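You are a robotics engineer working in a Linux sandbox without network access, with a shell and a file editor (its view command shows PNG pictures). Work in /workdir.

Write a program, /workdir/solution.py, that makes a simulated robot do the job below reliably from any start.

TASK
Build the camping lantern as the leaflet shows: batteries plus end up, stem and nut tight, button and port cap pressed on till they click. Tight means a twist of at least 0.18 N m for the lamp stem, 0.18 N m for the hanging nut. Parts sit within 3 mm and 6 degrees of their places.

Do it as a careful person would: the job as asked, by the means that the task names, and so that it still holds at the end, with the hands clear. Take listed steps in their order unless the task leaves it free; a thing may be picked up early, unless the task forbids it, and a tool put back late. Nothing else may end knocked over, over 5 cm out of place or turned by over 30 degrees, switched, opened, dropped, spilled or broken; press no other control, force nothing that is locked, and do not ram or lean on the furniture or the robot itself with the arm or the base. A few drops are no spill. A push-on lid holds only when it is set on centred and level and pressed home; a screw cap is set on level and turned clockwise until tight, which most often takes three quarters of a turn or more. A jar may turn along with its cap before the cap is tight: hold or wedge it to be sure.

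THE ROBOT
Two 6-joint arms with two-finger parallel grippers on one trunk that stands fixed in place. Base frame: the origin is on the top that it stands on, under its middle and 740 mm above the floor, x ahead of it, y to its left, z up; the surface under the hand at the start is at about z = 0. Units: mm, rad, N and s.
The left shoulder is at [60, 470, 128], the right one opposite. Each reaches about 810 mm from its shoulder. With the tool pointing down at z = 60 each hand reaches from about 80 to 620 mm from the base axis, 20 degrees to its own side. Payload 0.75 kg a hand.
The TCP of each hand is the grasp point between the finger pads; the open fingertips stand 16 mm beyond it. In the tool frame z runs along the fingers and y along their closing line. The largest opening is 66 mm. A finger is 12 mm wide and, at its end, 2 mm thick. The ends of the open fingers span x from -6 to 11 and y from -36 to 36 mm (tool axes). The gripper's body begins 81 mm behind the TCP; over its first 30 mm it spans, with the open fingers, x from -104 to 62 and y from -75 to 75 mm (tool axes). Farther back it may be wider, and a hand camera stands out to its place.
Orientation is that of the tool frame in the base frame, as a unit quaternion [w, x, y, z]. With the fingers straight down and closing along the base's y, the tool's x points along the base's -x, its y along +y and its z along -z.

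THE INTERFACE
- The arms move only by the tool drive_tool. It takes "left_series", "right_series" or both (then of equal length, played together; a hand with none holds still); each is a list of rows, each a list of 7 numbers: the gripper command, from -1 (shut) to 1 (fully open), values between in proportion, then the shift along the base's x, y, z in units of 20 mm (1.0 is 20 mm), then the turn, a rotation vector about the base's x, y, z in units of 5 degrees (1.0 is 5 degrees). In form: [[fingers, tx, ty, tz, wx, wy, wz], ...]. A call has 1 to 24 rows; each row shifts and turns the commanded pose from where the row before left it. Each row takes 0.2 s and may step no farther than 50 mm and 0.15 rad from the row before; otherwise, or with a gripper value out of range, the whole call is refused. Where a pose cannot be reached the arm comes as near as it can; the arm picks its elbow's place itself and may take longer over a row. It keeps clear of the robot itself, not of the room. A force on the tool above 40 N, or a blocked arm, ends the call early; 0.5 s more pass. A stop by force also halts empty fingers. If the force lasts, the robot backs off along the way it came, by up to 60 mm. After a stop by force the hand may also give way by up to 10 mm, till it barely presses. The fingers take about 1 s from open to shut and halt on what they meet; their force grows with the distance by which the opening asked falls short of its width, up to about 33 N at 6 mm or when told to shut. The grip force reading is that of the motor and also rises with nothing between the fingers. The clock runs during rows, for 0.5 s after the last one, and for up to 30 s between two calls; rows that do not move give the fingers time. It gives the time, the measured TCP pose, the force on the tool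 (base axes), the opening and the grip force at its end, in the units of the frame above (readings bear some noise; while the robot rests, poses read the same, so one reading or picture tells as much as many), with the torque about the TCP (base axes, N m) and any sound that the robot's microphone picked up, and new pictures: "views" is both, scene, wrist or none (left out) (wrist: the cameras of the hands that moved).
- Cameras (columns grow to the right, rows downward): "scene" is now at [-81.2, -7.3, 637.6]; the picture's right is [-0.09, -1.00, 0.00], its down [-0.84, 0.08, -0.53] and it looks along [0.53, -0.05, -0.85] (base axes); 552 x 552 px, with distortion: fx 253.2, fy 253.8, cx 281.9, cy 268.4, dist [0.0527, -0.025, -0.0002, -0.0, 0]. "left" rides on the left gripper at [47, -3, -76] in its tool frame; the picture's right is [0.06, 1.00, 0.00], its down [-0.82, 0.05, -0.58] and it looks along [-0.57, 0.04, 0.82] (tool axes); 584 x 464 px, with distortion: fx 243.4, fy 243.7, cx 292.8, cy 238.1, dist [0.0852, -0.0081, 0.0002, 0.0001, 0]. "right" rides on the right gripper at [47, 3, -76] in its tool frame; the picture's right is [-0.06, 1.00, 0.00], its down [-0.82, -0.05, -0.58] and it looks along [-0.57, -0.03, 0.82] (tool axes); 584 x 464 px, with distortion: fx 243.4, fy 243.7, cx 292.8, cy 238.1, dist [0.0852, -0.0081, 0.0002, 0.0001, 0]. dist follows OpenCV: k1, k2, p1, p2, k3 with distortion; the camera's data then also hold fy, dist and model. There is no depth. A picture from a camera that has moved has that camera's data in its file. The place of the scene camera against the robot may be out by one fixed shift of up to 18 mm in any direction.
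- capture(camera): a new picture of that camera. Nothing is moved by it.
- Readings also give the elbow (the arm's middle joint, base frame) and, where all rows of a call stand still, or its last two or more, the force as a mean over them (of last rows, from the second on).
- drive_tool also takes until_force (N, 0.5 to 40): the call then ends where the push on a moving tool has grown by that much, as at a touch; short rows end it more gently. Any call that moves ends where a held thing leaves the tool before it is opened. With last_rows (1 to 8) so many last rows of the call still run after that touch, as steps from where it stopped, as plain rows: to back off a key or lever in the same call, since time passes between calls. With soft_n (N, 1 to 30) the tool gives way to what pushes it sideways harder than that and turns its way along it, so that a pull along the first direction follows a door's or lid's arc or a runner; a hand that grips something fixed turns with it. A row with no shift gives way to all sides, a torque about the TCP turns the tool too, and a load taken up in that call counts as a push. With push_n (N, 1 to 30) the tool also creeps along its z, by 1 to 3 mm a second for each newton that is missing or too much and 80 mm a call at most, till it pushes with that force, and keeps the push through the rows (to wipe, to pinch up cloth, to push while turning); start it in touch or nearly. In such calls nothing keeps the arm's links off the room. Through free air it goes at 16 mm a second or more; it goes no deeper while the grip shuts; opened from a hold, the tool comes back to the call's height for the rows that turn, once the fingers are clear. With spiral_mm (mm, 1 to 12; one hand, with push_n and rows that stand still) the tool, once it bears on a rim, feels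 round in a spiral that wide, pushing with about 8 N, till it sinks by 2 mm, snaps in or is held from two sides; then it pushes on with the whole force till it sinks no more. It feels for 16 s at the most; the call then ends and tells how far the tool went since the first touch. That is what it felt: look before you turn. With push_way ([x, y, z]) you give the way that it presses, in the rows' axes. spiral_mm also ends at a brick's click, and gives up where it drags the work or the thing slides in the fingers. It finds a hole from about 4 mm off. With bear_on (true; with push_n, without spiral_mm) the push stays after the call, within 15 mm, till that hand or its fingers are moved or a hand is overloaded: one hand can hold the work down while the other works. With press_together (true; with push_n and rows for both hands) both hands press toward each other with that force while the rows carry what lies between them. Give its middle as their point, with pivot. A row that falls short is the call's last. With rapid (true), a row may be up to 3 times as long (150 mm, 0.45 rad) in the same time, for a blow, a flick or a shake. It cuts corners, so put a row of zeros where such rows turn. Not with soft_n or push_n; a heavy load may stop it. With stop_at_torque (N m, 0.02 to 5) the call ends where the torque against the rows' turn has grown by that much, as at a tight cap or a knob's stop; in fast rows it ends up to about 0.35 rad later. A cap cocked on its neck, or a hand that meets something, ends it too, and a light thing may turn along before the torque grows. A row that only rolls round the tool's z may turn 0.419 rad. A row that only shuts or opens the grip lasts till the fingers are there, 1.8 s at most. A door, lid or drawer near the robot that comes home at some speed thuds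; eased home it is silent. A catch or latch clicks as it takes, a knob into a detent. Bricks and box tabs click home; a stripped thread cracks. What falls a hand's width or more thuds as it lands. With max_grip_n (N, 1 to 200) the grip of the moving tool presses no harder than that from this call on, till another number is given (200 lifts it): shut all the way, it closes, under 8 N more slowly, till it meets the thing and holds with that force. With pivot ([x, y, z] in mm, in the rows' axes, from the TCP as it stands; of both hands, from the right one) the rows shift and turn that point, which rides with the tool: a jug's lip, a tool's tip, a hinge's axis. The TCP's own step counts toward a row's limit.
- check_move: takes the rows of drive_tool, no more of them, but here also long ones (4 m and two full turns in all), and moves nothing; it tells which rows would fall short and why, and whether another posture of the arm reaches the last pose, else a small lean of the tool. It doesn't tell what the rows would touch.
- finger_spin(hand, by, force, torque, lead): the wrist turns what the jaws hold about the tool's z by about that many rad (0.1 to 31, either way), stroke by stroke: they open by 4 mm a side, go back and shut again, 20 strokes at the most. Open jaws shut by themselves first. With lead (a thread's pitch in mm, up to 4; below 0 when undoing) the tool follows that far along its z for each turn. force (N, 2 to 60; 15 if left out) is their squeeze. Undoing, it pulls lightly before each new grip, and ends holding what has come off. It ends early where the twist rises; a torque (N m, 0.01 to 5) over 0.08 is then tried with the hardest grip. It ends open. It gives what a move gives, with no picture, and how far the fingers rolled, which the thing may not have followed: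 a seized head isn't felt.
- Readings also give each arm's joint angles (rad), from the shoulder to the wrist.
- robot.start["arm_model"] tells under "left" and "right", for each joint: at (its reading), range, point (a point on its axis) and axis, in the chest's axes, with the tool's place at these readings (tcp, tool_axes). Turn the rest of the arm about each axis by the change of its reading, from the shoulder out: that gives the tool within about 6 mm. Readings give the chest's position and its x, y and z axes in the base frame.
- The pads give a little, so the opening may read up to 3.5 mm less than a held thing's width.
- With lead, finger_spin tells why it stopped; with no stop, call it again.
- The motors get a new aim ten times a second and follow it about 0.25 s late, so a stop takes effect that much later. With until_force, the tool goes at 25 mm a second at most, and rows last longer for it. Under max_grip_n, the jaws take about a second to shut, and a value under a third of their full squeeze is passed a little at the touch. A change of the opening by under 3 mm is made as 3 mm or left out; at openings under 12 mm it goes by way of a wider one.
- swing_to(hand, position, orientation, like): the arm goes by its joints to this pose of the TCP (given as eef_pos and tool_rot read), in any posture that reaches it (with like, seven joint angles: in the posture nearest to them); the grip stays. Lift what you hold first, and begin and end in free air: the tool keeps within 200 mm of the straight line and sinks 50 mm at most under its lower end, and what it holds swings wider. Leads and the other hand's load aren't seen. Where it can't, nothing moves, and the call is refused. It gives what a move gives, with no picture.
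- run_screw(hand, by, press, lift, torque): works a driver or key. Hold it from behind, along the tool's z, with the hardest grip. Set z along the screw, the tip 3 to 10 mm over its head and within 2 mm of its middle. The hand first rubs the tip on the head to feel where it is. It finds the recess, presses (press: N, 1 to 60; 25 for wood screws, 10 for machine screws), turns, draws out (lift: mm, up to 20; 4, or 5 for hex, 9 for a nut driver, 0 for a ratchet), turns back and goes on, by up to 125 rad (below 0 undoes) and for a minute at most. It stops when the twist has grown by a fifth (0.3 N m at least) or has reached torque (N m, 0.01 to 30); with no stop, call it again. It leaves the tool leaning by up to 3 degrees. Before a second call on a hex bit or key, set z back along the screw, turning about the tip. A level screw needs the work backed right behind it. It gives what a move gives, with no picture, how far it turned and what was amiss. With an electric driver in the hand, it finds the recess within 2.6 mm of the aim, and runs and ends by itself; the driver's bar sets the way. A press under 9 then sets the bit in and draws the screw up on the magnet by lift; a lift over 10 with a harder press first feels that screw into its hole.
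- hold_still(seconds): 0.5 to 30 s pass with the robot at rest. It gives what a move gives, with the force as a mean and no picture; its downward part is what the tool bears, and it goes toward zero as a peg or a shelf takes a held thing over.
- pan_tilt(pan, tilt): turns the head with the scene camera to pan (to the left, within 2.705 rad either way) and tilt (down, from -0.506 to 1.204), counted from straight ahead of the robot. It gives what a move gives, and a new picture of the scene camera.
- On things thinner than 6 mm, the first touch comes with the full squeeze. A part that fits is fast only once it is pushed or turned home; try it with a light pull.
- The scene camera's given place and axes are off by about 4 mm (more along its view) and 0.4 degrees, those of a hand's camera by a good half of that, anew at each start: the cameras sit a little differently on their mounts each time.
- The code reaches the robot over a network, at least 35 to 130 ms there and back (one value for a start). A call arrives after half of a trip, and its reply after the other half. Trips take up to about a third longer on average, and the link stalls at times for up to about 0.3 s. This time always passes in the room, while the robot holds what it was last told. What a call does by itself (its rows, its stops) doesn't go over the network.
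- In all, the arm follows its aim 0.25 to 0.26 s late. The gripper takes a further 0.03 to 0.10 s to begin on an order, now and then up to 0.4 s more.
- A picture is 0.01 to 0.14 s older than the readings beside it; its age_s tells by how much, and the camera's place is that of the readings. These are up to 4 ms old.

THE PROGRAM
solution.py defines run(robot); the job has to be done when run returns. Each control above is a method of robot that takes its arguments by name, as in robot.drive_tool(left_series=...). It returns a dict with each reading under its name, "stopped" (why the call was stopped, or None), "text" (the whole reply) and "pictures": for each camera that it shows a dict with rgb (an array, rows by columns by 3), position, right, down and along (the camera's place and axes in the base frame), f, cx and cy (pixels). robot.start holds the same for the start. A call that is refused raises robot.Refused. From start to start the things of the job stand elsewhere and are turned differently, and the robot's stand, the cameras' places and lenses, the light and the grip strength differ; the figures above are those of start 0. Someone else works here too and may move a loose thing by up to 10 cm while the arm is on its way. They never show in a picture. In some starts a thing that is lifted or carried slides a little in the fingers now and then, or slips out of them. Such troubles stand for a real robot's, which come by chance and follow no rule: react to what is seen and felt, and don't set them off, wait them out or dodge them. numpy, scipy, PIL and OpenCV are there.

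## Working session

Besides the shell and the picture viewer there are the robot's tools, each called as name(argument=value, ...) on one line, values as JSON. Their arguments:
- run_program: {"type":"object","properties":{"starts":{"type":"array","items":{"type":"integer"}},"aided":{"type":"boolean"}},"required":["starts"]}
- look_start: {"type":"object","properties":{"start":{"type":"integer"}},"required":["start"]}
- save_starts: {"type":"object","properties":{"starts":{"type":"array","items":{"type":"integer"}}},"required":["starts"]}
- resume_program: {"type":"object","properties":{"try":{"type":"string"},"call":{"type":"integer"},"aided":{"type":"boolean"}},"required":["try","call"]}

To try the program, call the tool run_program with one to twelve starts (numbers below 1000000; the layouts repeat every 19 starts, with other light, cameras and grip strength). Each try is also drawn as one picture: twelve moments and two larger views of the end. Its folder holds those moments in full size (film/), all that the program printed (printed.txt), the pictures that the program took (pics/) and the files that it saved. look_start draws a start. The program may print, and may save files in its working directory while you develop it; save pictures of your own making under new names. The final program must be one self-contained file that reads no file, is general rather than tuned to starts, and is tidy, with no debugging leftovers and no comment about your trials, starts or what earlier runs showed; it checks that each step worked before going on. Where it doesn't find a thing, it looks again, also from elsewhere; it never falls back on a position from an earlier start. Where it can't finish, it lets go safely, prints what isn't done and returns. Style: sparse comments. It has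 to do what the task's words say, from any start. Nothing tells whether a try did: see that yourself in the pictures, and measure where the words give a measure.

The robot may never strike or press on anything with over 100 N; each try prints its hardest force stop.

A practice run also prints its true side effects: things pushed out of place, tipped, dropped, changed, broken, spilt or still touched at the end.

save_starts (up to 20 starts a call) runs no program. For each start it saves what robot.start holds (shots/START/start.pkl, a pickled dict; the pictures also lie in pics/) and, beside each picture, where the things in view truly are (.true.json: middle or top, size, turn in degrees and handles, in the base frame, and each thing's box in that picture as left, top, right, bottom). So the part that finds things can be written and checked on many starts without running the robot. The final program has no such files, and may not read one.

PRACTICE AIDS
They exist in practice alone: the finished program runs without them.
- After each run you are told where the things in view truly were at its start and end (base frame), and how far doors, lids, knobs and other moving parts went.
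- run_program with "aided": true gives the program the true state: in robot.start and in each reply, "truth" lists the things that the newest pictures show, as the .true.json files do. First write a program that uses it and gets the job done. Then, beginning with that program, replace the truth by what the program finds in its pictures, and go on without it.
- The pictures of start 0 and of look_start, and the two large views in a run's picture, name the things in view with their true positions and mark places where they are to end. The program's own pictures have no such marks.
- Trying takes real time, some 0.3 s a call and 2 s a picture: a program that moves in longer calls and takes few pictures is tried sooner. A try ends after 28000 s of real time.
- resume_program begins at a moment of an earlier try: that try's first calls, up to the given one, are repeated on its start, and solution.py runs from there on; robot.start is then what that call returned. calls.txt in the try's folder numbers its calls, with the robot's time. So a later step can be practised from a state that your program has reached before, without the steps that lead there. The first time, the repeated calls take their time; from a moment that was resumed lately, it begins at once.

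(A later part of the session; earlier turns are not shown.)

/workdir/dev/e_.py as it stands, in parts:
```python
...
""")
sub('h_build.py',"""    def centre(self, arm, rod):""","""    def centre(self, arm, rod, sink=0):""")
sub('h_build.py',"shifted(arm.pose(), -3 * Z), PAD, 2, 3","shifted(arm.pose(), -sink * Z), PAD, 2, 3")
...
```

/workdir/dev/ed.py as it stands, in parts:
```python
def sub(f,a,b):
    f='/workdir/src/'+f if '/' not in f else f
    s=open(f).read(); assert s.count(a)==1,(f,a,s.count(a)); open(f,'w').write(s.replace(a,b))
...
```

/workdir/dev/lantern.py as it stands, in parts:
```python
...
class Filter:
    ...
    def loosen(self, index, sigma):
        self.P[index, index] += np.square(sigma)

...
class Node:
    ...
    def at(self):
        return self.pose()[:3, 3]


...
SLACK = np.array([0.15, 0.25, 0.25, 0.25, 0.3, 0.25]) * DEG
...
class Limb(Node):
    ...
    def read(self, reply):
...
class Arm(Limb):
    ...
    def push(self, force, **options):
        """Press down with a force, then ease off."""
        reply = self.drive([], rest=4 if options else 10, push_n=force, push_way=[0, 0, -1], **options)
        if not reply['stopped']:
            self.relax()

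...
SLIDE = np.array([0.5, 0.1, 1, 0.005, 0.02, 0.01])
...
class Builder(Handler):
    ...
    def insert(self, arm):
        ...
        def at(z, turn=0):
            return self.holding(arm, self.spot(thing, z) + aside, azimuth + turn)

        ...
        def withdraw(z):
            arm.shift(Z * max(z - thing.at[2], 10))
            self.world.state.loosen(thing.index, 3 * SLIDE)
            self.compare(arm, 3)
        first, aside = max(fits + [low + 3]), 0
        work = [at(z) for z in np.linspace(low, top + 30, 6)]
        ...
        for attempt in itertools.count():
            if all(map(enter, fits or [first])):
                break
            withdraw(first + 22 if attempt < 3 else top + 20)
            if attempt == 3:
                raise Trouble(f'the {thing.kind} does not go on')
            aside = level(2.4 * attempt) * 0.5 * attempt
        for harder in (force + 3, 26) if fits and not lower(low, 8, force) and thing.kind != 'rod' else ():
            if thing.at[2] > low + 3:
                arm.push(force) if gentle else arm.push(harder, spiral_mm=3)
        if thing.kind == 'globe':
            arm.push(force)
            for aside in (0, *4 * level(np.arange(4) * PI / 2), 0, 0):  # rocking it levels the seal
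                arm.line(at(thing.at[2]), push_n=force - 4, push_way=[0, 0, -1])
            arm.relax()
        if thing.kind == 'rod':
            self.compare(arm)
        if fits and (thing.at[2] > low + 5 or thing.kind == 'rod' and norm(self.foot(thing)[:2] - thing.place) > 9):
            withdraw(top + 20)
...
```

```bash
cd /workdir && cat src/d_world.py
```

```text
# ---------------------------------------------------------------- estimation

JOSTLE = np.array([1, 1, 0, 0, 0, DEG])
WOBBLE = np.array([1, 1, 0, 0.03, 0.03, 0])


class Filter:
    """Mean and covariance of all the small corrections."""

    def __init__(self):
        self.x, self.P = np.zeros(0), np.zeros((0, 0))

    def add(self, sigma):
        index = len(self.x) + np.arange(len(sigma))
        self.x, self.P = np.pad(self.x, (0, len(sigma))), np.pad(self.P, (0, len(sigma)))
        self.reset(index, sigma)
        return index

    def reset(self, index, sigma):
        self.x[index] = self.P[index] = self.P[:, index] = 0
        self.loosen(index, sigma)

    def loosen(self, index, sigma):
        self.P[index, index] += np.square(sigma)

    def fade(self, index, sigma, keep):
        self.x[index] *= keep
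        self.P[index] *= keep
        self.P[:, index] *= keep
        self.loosen(index, sigma * np.sqrt(1 - keep ** 2))

    def observe(self, H, miss, sigma):
        gain = self.P @ H / (H @ self.P @ H + sigma ** 2)
        self.x, self.P = self.x + gain * miss, self.P - np.outer(gain, H @ self.P)


class Node:
    """A frame that rides on a parent frame (or stands in the room), with an estimated correction."""

    def __init__(self, state, parent=None, local=np.eye(4), sigma=np.zeros(6)):
        self.state, self.index = state, state.add(sigma)
        self.put(parent, local, sigma)

    def put(self, parent, local, sigma, pivot=None):
        """Start afresh; sigma is along and about the parent's axes through the pivot."""
        self.parent, self.local = parent, local
        self.pivot = frame(local[:3, 3] if pivot is None else pivot)
        self.state.reset(self.index, sigma)

    def pass_to(self, parent, sigma, pivot=None):
        """Ride on another parent from now on, keeping what is known of the pose."""
        above, G = (parent.pose(), self.gain() - parent.gain()) if parent else (np.eye(4), self.gain())
        self.parent, self.local = parent, inv(above) @ self.pose()
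        self.pivot = frame(self.local[:3, 3] if pivot is None else pivot)
        J = np.eye(len(self.state.x))
        J[self.index] = inv(adjoint(above @ self.pivot)) @ G
        self.state.x[self.index], self.state.P = 0, J @ self.state.P @ J.T
        self.state.loosen(self.index, sigma)

    def pin(self, point, other, axis, value, sigma):
        """Learn how far along an axis of the other frame (or of the room) a point of this one lies."""
        T, G = (other.pose(), self.gain() - other.gain()) if other else (np.eye(4), self.gain())
        p, a = carry(self.pose(), point), T[:3, :3] @ axis
        self.state.observe(np.r_[a, np.cross(p, a)] @ G, value - a @ (p - T[:3, 3]), sigma)

    def doubt(self, other):
        """The level direction in which the origin's place on another frame is least sure, and by how much."""
        H = np.c_[[X, Y], np.cross(self.at, [X, Y])] @ (self.gain() - other.gain())
        variances, axes = np.linalg.eigh(H @ self.state.P @ H.T)
        return np.r_[axes[:, 1], 0], np.sqrt(variances[1])

    def relative(self):
        return self.pivot @ nudge(self.state.x[self.index]) @ shifted(self.local, -self.pivot[:3, 3])

    def pose(self):
        return self.parent.pose() @ self.relative() if self.parent else self.relative()

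    def gain(self):
        """The twist of this frame for a change of each state."""
        G = self.parent.gain() if self.parent else np.zeros((6, len(self.state.x)))
        pivot = shifted(self.pivot, self.state.x[self.index[:3]])
        G[:, self.index] += adjoint(self.parent.pose() @ pivot if self.parent else pivot)
        return G

    @property
    def at(self):
        return self.pose()[:3, 3]


class Camera(Node):
    wood = WOOD


class Thing(Node):
    def __init__(self, state, kind):
        super().__init__(state)
        self.kind, self.shape, self.rest = kind, SHAPES[kind], np.eye(4)
        self.found = self.fitted = self.done = self.tumbled = self.endwise = False

    @property
    def known(self):
        return self.found and getattr(self.parent, 'known', True)

    @property
    def held(self):
        return hasattr(self.parent, 'load')

    @property
    def lies(self):
        return bool(lean(self.pose()) > 50 * DEG)

    @property
    def yaw(self):
        return bearing(self.pose()[:3, 2 if self.lies else 0])

    @property
    def middle(self):
        return carry(self.pose(), self.shape.middle)

    def swap_ends(self):
        self.put(None, self.pose() @ frame(Z * self.shape.height, rot(X * PI)), 3 * JOSTLE, self.middle)


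def camera_frame(picture):
    u, _, vt = np.linalg.svd(np.array([picture['right'], picture['down'], picture['along']], float).T)
    return frame(picture['position'], u @ vt)


class World:
    """The things on the table, and how pictures tell where they are."""

    def __init__(self):
        self.state = Filter()
        self.things = []

    def add(self, kind):
        self.things.append(Thing(self.state, kind))
        return self.things[-1]

    def visible(self, view, thing, T, local):
        """Which of the thing's own points the view shows when the thing is at T."""
        points, eye = carry(T, local), view.camera.at
        keep = view.shows(points) & (bool(thing.shape.belly) | ~thing.shape.hides(local, carry(inv(T), eye), -0.3))
        middle = carry(T, thing.shape.middle)
        for other in self.things:
            if other.known and other is not thing and (other.fitted or not other.shape.belly) and keep.any():
                d = other.middle - eye
                aside = norm(d - unit(middle - eye) * np.clip(d @ unit(middle - eye), 0, norm(middle - eye)))
                if aside < other.shape.span + thing.shape.span:
                    back = inv(other.pose())
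                    keep &= ~other.shape.hides(carry(back, points), carry(back, eye), 2 if thing.held else -0.3)
        return keep

    def outline(self, view, thing, T):
        eye = carry(inv(T), view.camera.at)
        spacing = np.clip(thing.shape.span / 8, 1, 4 * norm(eye - thing.shape.middle) / view.f[0])
        points, tangents = thing.shape.outline(eye, spacing)
        keep = self.visible(view, thing, T, points)
        return points[keep], tangents[keep]

    def skin(self, view, thing, T):
        seen = {name: p[self.visible(view, thing, T, p)] for name, p in thing.shape.skin.items()}
        return {name: view.project(carry(T, p)) for name, p in seen.items() if len(p)}

    def align(self, view, uv, normals, covariance, skin, reach):
        """The outline, shifted and scaled within what is in doubt so that it suits the picture best."""
        centre = uv.mean(0)
        swell = ((uv - centre) * normals).sum(1)
        doubt = min(2 * np.sqrt(swell @ covariance @ swell) / (swell @ swell), 0.08)
        n = min(int(doubt * abs(swell).mean() / 1.2), 3)
        tries = [centre + (uv - centre) * (1 + doubt * i / max(n, 1)) for i in range(-n, n + 1)]
        found = [view.match(p, normals, skin, reach, 1 + (reach > 12) + (reach > 45)) for p in tries]
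        best = np.argmax([score for _, score in found])
        return tries[best] + found[best][0]

    def swing(self, view, uv, normals, covariance):
        """A rod's outline, moved in the two ways that are most in doubt so that it suits the picture best."""
        variances, modes = np.linalg.eigh(covariance)
        modes = modes[:, -2:] * np.sqrt(variances[-2:])
        amounts = grid(*[np.linspace(-3, 3, 2 * int(4 * size) + 3) for size in abs(modes).max(0).clip(max=15)], [0])[:, :2].T
        tries = uv[:, None] + normals[:, None] * (modes @ amounts)[..., None]
        return tries[:, np.argmax(view.sharpness(tries, normals[:, None]) - 0.01 * (amounts ** 2).sum(0))]

    def fit(self, view, thing, within=90):
        """Refine the estimate by the thing's outline. Returns how much of it is seen, False, or None if out of sight."""
        state, start = self.state, self.state.x.copy()
        view = view.glassy() if thing.shape.belly else view
        G = thing.gain() - view.camera.gain()
        S = G @ state.P @ G.T
        slender = thing.kind == 'rod'
        core = Z if slender else 1  # the width of a shiny rod tells nothing of its distance
        least = 30 if slender and thing.held and view.camera.parent is not thing.parent else 14
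        for turn, reach in enumerate((5, 4, 3, 2.5, 2)):
            T = thing.pose()
            if turn in (0, 2):
                local, tangents = self.outline(view, thing, T)
                if len(local) < least:
                    state.x = start
                    return None
            uv, normals = view.trace(carry(T, local), tangents @ T[:3, :3].T)
            if turn == 0:
                J = view.motion(carry(T, local * core), normals)
                doubt = 3 * np.sqrt(((J @ S) * J).sum(1).max())
                if doubt > 4 and slender:
                    uv, reach = self.swing(view, uv, normals, J @ S @ J.T), 2.5
                elif doubt > 4:
                    uv = self.align(view, uv, normals, J @ S @ J.T, self.skin(view, thing, T), min(doubt, within))
                reach = np.clip(doubt, 2.5, reach)
            target, weight = view.edges(uv, normals, reach)
            for _ in range(2):
                miss = ((target - view.project(carry(thing.pose(), local))) * normals).sum(1)
                spread = ((target - uv) * normals).sum(1) if turn == 0 else miss
                J = view.motion(carry(thing.pose(), local * core), normals)
                Jw = J.T * weight / (1 + (spread / (0.3 * reach)) ** 2) / 1.2 ** 2
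                blend = inv(np.eye(6) + Jw @ J @ S)
                pull = blend @ Jw @ (miss + J @ G @ (state.x - start))
                state.x = start + state.P @ G.T @ pull
        support, surprise = np.mean(weight * (abs(miss) < 1.2)), pull @ S @ pull
        skin = self.skin(view, thing, thing.pose())
        colour = np.concatenate([view.sample(view.colour[name], p)[0] for name, p in skin.items()] + [[1]]).mean()
        faint = 0.55 if thing.shape.belly else 1
        if support < (0.45 * faint if colour > 0.4 * faint else 0.65) or surprise > 40:
            state.x = start
            return False
        PG = state.P @ G.T
        state.P = state.P - PG @ blend @ Jw @ J @ PG.T
        state.P = (state.P + state.P.T) / 2
        return support

    def slide(self, view, rod):
        """Follow a held rod that has slid along itself, which only its end shows."""
        shifts = np.arange(-22, 8, 0.5)
        score = view.rod_end(carry(rod.pose(), (160 + shifts[:, None]) * Z), rod.at)[0]
        if rod.relative()[0, 2] < 0.05 and score.max() > max(0.6, score[abs(shifts) < 2.5].max() + 0.2):
            rod.local = rod.local @ frame(Z * shifts[score.argmax()])

    def wrong_way_round(self, view, thing):
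        """Whether a thing's foot (a battery's band, a cap's hole or sharp rim) shows at its top; None if unclear."""
        def shade(image, r, z):
            points = hoops((r, z))
            points = carry(thing.pose(), points[self.visible(view, thing, thing.pose(), points)])
            return np.median(view.sample(image, view.project(points))) if len(points) > 3 else np.nan

        def swapped():
            thing.swap_ends()
            return (self.fit(view, thing, 3) or 0) + self.rate(view, thing, thing.pose(), 0)[0]
        if thing.kind == 'battery':
            difference = shade(view.colour['blue'], 13, 9.2) - shade(view.colour['blue'], 13, 38.8)
            return None if thing.lies and not abs(difference) > 0.25 else difference > 0.25
        if thing.kind in PINS and thing.lies:
            difference = swapped() - swapped()
            return difference > 0 if abs(difference) > 0.08 else None
        top = thing.shape.height
        return thing.kind in PINS and shade(view.rgb, 1.5, top) + 1 < 0.75 * shade(view.rgb, 6.6, top)

    def unexplained(self, view, thing):
        """The part of the picture that no other thing accounts for."""
        view = copy.copy(view)
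        for other in self.things:
            if (other.fitted or other.known and other is not thing) and not other.shape.belly and other.parent is not thing:
                view.cover(carry(other.pose(), other.shape.cloud), 1)
        return np.isinf(view.range).astype(np.uint8)

    def prospects(self, view, thing, rest):
        """Places on the table where the thing's colour shows."""
        colour, patch = next(iter(thing.shape.skin.items()))
        free = self.unexplained(view, thing)
        spots = TABLE + Z * carry(rest, patch)[:, 2].mean()
        uv, shown = view.project(spots), view.shows(spots.reshape(-1, 3)).reshape(spots.shape[:2])
        amount, wood = (view.sample(view.colour[name] * free, uv) * shown for name in (colour, 'wood'))
        if thing.kind == 'leaflet':
            amount = cv2.blur(amount * np.roll(wood, 4, 0), (106, 15))
            for side in (-70, 70):
                amount *= np.roll(cv2.blur(wood, (20, 10)), (-6, side), (0, 1))
        else:
            size = np.clip(thing.shape.span * 0.75, 6, 45) / 4
            amount = cv2.GaussianBlur(amount, (0, 0), size) - cv2.GaussianBlur(amount, (0, 0), 2.5 * size)
            table = cv2.convexHull(cv2.findNonZero((cv2.blur(wood, (9, 9)) > 0.5 * wood.max() - 0.01).astype(np.uint8)))
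            amount *= cv2.fillConvexPoly(np.zeros_like(amount), table, 1)
        peak = (amount == cv2.dilate(amount, np.ones((7, 7)))) & (amount > 0.02)
        return spots[peak][np.argsort(-amount[peak])]

    def rate(self, view, thing, T, within=30):
        """How well the thing near T suits the picture, and the pose that suits best."""
        view = view.glassy() if thing.shape.belly else view
        local, tangents = self.outline(view, thing, T)
        skin = self.skin(view, thing, T)
        colour, patch = next(iter(thing.shape.skin.items()))
        facing = (~thing.shape.hides(patch, carry(inv(T), view.camera.at), -0.3)).sum()
        if len(local) < 14 or len(skin.get(colour, ())) <= 0.45 * facing or view.shows(carry(T, thing.shape.cloud)).mean() < 0.4:
            return 0, T
        middle = carry(T, [patch.mean(0)])
        reach = 2 + min((6 + 0.3 * thing.shape.span) * view.f[0] / norm(middle - view.camera.at), within)
        shift, score = view.match(*view.trace(carry(T, local), tangents @ T[:3, :3].T), skin, reach, max(1, reach // 10))
        if thing.kind != 'leaflet':
            hull = cv2.convexHull(view.project(carry(T, thing.shape.cloud)).astype(np.float32))[:, 0] + shift
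            around = hull + 4 * unit(hull - hull.mean(0))
            score -= 0.5 * view.sample(view.colour[colour], around).mean()
        moved = view.on_plane(view.project(middle) + shift, middle[0, 2]) - middle
        return (score, shifted(T, moved[0])) if np.isfinite(moved).all() else (0, T)

    def search(self, view, thing, groups, near, within):
        """Look for the thing on the table, resting in one of the given groups of ways."""
        patch, rated = next(iter(thing.shape.skin.values())).mean(0), []
        for rests in groups:
            spots = [p for p in self.prospects(view, thing, rests[0]) if norm((p - near)[:2]) < within]
            spots = [near] * (within < 100 or thing.kind == 'base') + spots[:5 if len(rests) > 1 else 12]
            poses = [shifted(rest, (spot - carry(rest, patch)) * (1, 1, 0)) for spot in spots for rest in rests]
            rated += sorted([self.rate(view, thing, T) for T in poses], key=lambda r: -r[0])[:6 if len(rests) > 1 else 3]
        return self.choose(view, thing, rated, len(groups[-1]) > 1)

    def search_rod(self, view, rod):
        """A fallen rod shows as a streak that is greyer than both its sides."""
        streaks, steps, free = [], np.arange(-320, 320, 2), self.unexplained(view, rod)
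        before, centre = (rod.parent, rod.relative()), np.nan_to_num(view.on_plane(view.centre, 3)[0])
        wood = view.colour['wood'] * (view.haze < -0.4) * (view.feature[..., 0] > 70)
        for yaw in np.arange(0, 180, 3) * DEG:
            spots = carry(upright(*centre, yaw), grid(steps, steps, [0])).reshape(len(steps), -1, 3)
            uv = view.project(spots)
            haze = view.sample(view.haze, uv)
            ridge = ramp(haze - cv2.dilate(haze, np.uint8([[1, 0, 0, 0, 0, 0, 0, 0, 1]])), 0.08, 0.22)
            on_table = (cv2.blur(view.sample(wood, uv), (31, 31)) > 0.35) & (abs(spots).max(2) < 700)
            streak = cv2.blur(ridge * view.sample(free, uv) * on_table, (2, 80), borderType=cv2.BORDER_CONSTANT)
            streaks.append((streak.max(), frame(spots[streak == streak.max()][0], rot(Z * yaw) @ rot(Y * PI / 2))))
        for score, T in sorted(streaks, key=lambda streak: -streak[0])[:6]:
            rod.put(None, T @ frame(-80 * Z), np.array([4, 4, 2, 0.02, 0.02, 0.04]), T[:3, 3])
            if score > 0.4 and self.fit(view, rod, within=3):
                return True
        rod.put(*before, WOBBLE)
        return False

    def choose(self, view, thing, rated, turns):
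        """Put the thing at the best of these rated poses, if the picture bears it out."""
        state, best = self.state, 0
        chosen = *_, x, P = thing.parent, thing.local, thing.pivot, state.x, state.P
        for score, T in rated:
            if score > 0.37:
                state.x, state.P = x.copy(), P.copy()
                thing.put(None, T, np.array([30, 30, 0, 0, 0, 0.2 * turns]), carry(T, thing.shape.middle))
                support = self.fit(view, thing, within=3)
                if support and (score := max(score, self.rate(view, thing, thing.pose(), 0)[0])) > 0.4:
                    if (merit := score + 0.5 * support * turns) > best:
                        best, chosen = merit, (None, thing.local, thing.pivot, state.x, state.P)
        thing.parent, thing.local, thing.pivot, state.x, state.P = chosen
        thing.found |= best > 0
        return best > 0


TABLE = grid(np.arange(-140, 760, 4), np.arange(-680, 680, 4), [0]).reshape(-1, 340, 3)


def standing(kind):
    """The ways in which a thing of this kind can stand on the table."""
    if kind == 'leaflet':
        return [frame(R=rot(Z * yaw * DEG) @ rot(Y * 35 * DEG)) for yaw in range(-24, 25, 2)]
    return [upright(0, 0, 0, yaw * DEG)
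            for yaw in range(0, 360, {'base': 15, 'rack': 5}.get(kind, 360))]


def lying(kind):
    shape = SHAPES[kind]
    tilts = (68, 90, 112) if shape.belly else (90,)
    return [frame(Z * shape.radius, rot(Z * yaw * DEG) @ rot(Y * tilt * DEG)) @ frame(-Z * shape.height / 2)
            for yaw in range(0, 360, 20) for tilt in tilts]
```

```bash
cd /workdir && cat dev/devjob.py && cat dev/ev.py && cat /tmp/y3.py && cat dev/ed.py
```

```text
from dbg import *
import time,os,lantern
def log(*a,loud=False,**k):
    with open('log.txt','a') as f: print(*a,file=f,**k)
    if loud: print(*a,**k)
lantern.print=lambda *a:log(*a,loud=len(a)==1)
class Tap:
    """logs calls; pictures go to png files"""
    def __init__(s,robot,n=0): s.r=robot; s.start=robot.start; s.log=[('start',{},robot.start)]; s.Refused=robot.Refused; s.n=n; s.last=robot.start
    def __getattr__(s,n):
        if n.startswith('__'): raise AttributeError(n)
        def f(**k):
            s.n+=1; r=getattr(s.r,n)(**k)
            if n=='capture': s.pic=r['pictures'][k['camera']]; s.pic['truth']=r.get('truth')
            else:
                s.last=r
                with open('moves.pkl','ab') as f: pickle.dump((s.n,n,k,{a:b for a,b in r.items() if a not in('pictures',)}),f)
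                extra={a:b for a,b in r.items() if not a.startswith(('left','right','chest','head','pictures','text')) and a!='t' and b}
                extra.pop('stops so far',0); extra.pop('truth',0)
                if 'until_force' in k: extra={}; log('~',end='')
                pass
                if extra: log(' ',s.n,n,' '.join(f'{a}: {str(b)[:70 if a=='stopped' else 200]}' for a,b in extra.items() if not a.startswith('stopped ')),loud=any(w in r['text'] for w in ('thud','crack','out of reach')))
            return r
        return f
def show(seen): return ' '.join(f"{'' if ok else '!'}{t.kind[:4]}:{ok:.2f}" for t,ok in seen.items() if ok is not None)
Top=getattr(lantern,'Builder',None) or Handler
class Dev(Top):
    verbose=0
    def __getstate__(s): return {k:v for k,v in s.__dict__.items() if k!='robot'}
    def picture(s,arm=None):
        v=super().picture(arm); os.makedirs('st',exist_ok=True); p=dict(s.robot.pic); p['rgb']=cv2.imencode('.png',p['rgb'])[1]
        pickle.dump((s,arm and arm.name,p),open(f'st/{s.robot.n:04d}.pkl','wb')); return v
    def look(s,arm=None,*a,**k):
        v,seen=super().look(arm,*a,**k)
        log(' ',s.robot.n,'look',arm.name[0] if arm else 's',show(dict(list(seen.items())[:3])),' '.join('!'+t.kind[:4] for t,ok in list(seen.items())[3:] if ok is False),*[(s.foot(x.load).round(1),round(lean(x.load.pose())/DEG,1),seen.get(x.load),x.width) for x in s.arms if x.load])
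        return v,seen
    def mark(s,tag=''):
        pickle.dump(s,open(f'mark{s.robot.n}.pkl','wb')); print('MARK',s.robot.n,tag)
    def say(s,arm,tag,goal=None):
        r=s.robot.last; o=''
        if tag=='dn': print('(%.1f %.1f %.1f F%.0f)'%(*(s.foot(arm.load)-(*goal,0)),r[arm.name+'_ft_force'][2]),end=''); return
        if arm.load:
            B=inv(s.base.pose())@arm.load.pose(); p=B[:3,3].copy()
            if goal is not None: p[:2]-=goal[:2]
            o='foot %s tilt %.1f'%(p.round(1),lean(B)/DEG)
        print(' ',s.robot.n,tag,o,'w %.1f'%arm.width,'F',r[arm.name+'_ft_force'],r['stopped'] or '',r.get('sound') or r.get('sounds') or '')
def begin(robot): return Dev(Tap(robot))
def resume(robot,run,n):
    j=pickle.load(open(glob.glob(f'/workdir/runs/{run}*/mark{n}.pkl')[0],'rb')); j.robot=Tap(robot,n)
    for t in j.things: t.shape=SHAPES[t.kind]
    for a in j.arms:
        if 'left_eef_pos' in robot.start: a.read(robot.start)
    return j
def moment(run,n):
    """the job before a picture, and the view"""
    j,name,p=pickle.load(open(min(glob.glob(f'/workdir/runs/{run}/st/*.pkl'),key=lambda f:abs(int(f[-8:-4])-n)),'rb')); p['rgb']=cv2.imdecode(p['rgb'],1)
    for t in j.things: t.shape=SHAPES[t.kind]
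    j.clicks=0
    for t in j.things: t.__dict__.setdefault('tumbled',False); t.__dict__.setdefault('endwise',False)
    for a in j.arms: a.__dict__.setdefault('opening',66)
    for a in j.arms: a.__dict__.setdefault('home',tool_at(np.array([310,a.shoulder[1]/470*500,290]),.12*a.shoulder[1]/470))
    class R:
        Refused=KeyError
        def capture(s,camera): return {'pictures':{camera:p}}
    for a in j.arms:
        if not hasattr(a,"sag"): a.sag=j.world.state.add(np.zeros(6)); a.lever=np.zeros(6)
    for t in j.things:
        if 'known' in t.__dict__: t.found=t.__dict__.pop('known'); t.fitted=False
    if not j.rack.found and not j.one('stem').parent:
        for thing, place in zip(j.every('stem') + j.every('rod'), [(0, 0)] + SOCKETS): thing.put(j.rack, upright(*place, RACK_BOARD[5]), np.zeros(6)); thing.found = True
    j.keep_out=KEEP_OUT[0]; j.__dict__.setdefault('failures',0); j.__dict__.setdefault('chance',np.random.default_rng(0))
    j.robot=R(); j.__class__=Top; arm=name and j.arms[name=='right']
    return j,arm
Shape.__reduce__=lambda s:(int,())
_line=Arm.correct
def line(s,T,*a,**k):
    r=_line(s,T,*a,**k); j=s.job
    if s.load and s.load is not j.base and getattr(s.load,'place',None) is not None:
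        f=j.foot(s.load)-(*s.load.place,0)
        if norm(f[:2])<30: log('(%.1f %.1f %.1f F%.0f)'%(*f,r[s.name+'_ft_force'][2]),end='')
    return r
Arm.correct=line
def wrapm(name,loud,after=None):
    if not hasattr(Top,name): return
    def f(s,*a,**k):
        d=' '.join(x.kind if isinstance(x,Thing) else x.name[0] if isinstance(x,Arm) else '%.0f'%(x/DEG) if isinstance(x,float) and name=='pick' else '' for x in a)
        log('\n%d %s %s'%(s.robot.n,name,d))
        try: r=getattr(Top,name)(s,*a,**k)
        except Exception as e: log(s.robot.n,name,d,'TROUBLE' if isinstance(e,Trouble) else 'ERROR '+str([(f.name,f.lineno) for f in __import__('traceback').extract_tb(e.__traceback__) if 'lantern' in f.filename][-3:]),str(e)[:75],loud=not getattr(e,'told',0)); e.told=1; raise
        log(s.robot.n,name,' '.join(d.split()),after(s,r,*a,**k) if after else '',loud=loud); return r
    setattr(Dev,name,f)
wrapm('pick',0,lambda s,r,arm,t,*a,**k:'w%.1f'%arm.width)
wrapm('move',1,lambda s,r,t,*a:t.at.round())
wrapm('install',0,lambda s,r,t,*a,**k:'%s tilt %.1f'%((s.foot(t)-(*t.place,0)).round(1),lean(t.pose())/DEG))
def twist(s,arm,*a,**k):
    r=Top.twist(s,arm,*a,**k); log('[%.1f %.2f%s z%.1f]'%(arm.q[5]/DEG,r[0],'S'*r[1],arm.at[2]),end=''); return r
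Dev.twist=twist
wrapm('hunt',0,lambda s,r,t:'%s lean %.0f yaw %.0f'%(t.middle.round(),lean(t.pose())/DEG,t.yaw/DEG))
for n in ('lay_over','lay_aside'): wrapm(n,1)
wrapm('shove',1,lambda s,r,t,*a:(r,t.at.round()))
_det=Arm.detour
def det(s,*a):
    r=_det(s,*a); log(s.job.robot.n if hasattr(s.job,'robot') and hasattr(s.job.robot,'n') else 0,'detour',s.name[0],r and len(r)); return r
Arm.detour=det
wrapm('confirm',0,lambda s,r,arm,t:'%s tilt %.1f'%((s.foot(t)-(*t.place,0)).round(1),lean(t.pose())/DEG))
def sway(s,v,rod):
    r=Top.sway(s,v,rod); log('sway',r is not None and r[:2].round(1)); return r
Dev.sway=sway
for n in ('balance','steady','post','brace','park','release','approach','survey'): wrapm(n,0)
def guarded(main,robot):
    import traceback
    j=begin(robot)
    try: main(j)
    except Exception as e:
        print('FAILED',j.robot.n,repr(e),[(f.name,f.lineno) for f in traceback.extract_tb(e.__traceback__) if 'lantern' in f.filename][-4:])
    j.mark()
import sys,re,numpy as np
def ev(line):
    T=[(n.strip(),np.array(eval(c)),float(y)) for n,c,y in re.findall(r'([a-z ]+) middle (\[[^\]]*\]), turned (\S+) degrees',line)]
    g=lambda k:[t for t in T if k in t[0]]
    b=g('base')[0]; a=np.radians(b[2]); c=np.mean([t[1][:2] for t in T if any(k in t[0] for k in('cover','hood','nut','stem','seal'))],0)
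    H=[c+54.2*np.array([np.cos(a+np.pi/4+k*np.pi/2),np.sin(a+np.pi/4+k*np.pi/2)]) for k in range(4)]
    return [round(min(np.linalg.norm(t[1][:2]-h) for h in H),1) for t in g('guard rod')]
import sys,glob,re,collections
rej=collections.defaultdict(list); spi=collections.defaultdict(list)
for r in sorted(glob.glob('/workdir/runs/%s_*'%sys.argv[1])):
    s=r.split('start')[-1]; kind=hand=None
    for l in open(r+'/log.txt',errors='ignore'):
        if m:=re.match(r'(\d+) pick (\w) (\w+) \S+ (\S+) w',l): kind,hand,p=m[3],m[2],m[4]
        if re.match(r'\d+ (confirm|balance)',l): kind=None
        if kind and (m:=re.search(r'(\d+) look ([lr]) .*False',l)): rej[kind].append(s+':'+m[1]+'h'*(m[2]==hand))
        if kind and (m:=re.search(r'(\d+) drive_tool.*first touch: (.*)',l)): spi[kind].append(s+':'+m[1]+'p'+p+m[2].replace(' ',''))
for d in rej,spi:
    for k,v in d.items(): print(k,*v)
    print()
def sub(f,a,b):
    f='/workdir/src/'+f if '/' not in f else f
    s=open(f).read(); assert s.count(a)==1,(f,a,s.count(a)); open(f,'w').write(s.replace(a,b))
def cut(f,a,b,new):
    """replace from the start of a up to (not including) b"""
    f='/workdir/src/'+f if '/' not in f else f
    s=open(f).read(); assert s.count(a)==1,(f,a,s.count(a)); i=s.index(a); j=s.index(b,i+1) if b else len(s); open(f,'w').write(s[:i]+new+s[j:])
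```

```bash
cd /workdir/dev && python - <<'E'
from ed import *
sub('h_build.py',"""            if thing.at[2] > low + 3:
                arm.push(force) if gentle else arm.push(harder, spiral_mm=3)
""","""            if thing.at[2] > low + 3 and gentle:
                arm.push(force)
            elif thing.at[2] > low + 3:
                arm.push(harder, spiral_mm=3)
""")
sub('h_build.py',"""            self.world.state.loosen(thing.index, 3 * SLIDE)
""","""            self.world.state.loosen(thing.index, 3 * SLIDE)
            self.world.state.loosen(helper.slack, 3 * SLACK)
""")
E
cd /workdir && python build.py && python -c "import ast;ast.parse(open('dev/lantern.py').read())" && rm -rf /tmp/src_046 && cp -r src /tmp/src_046 && df -h /workdir | tail -1 && du -sh runs
```

```text
2087 lines
/dev/vda        252G   22G   60G  27% /
21G	runs
```

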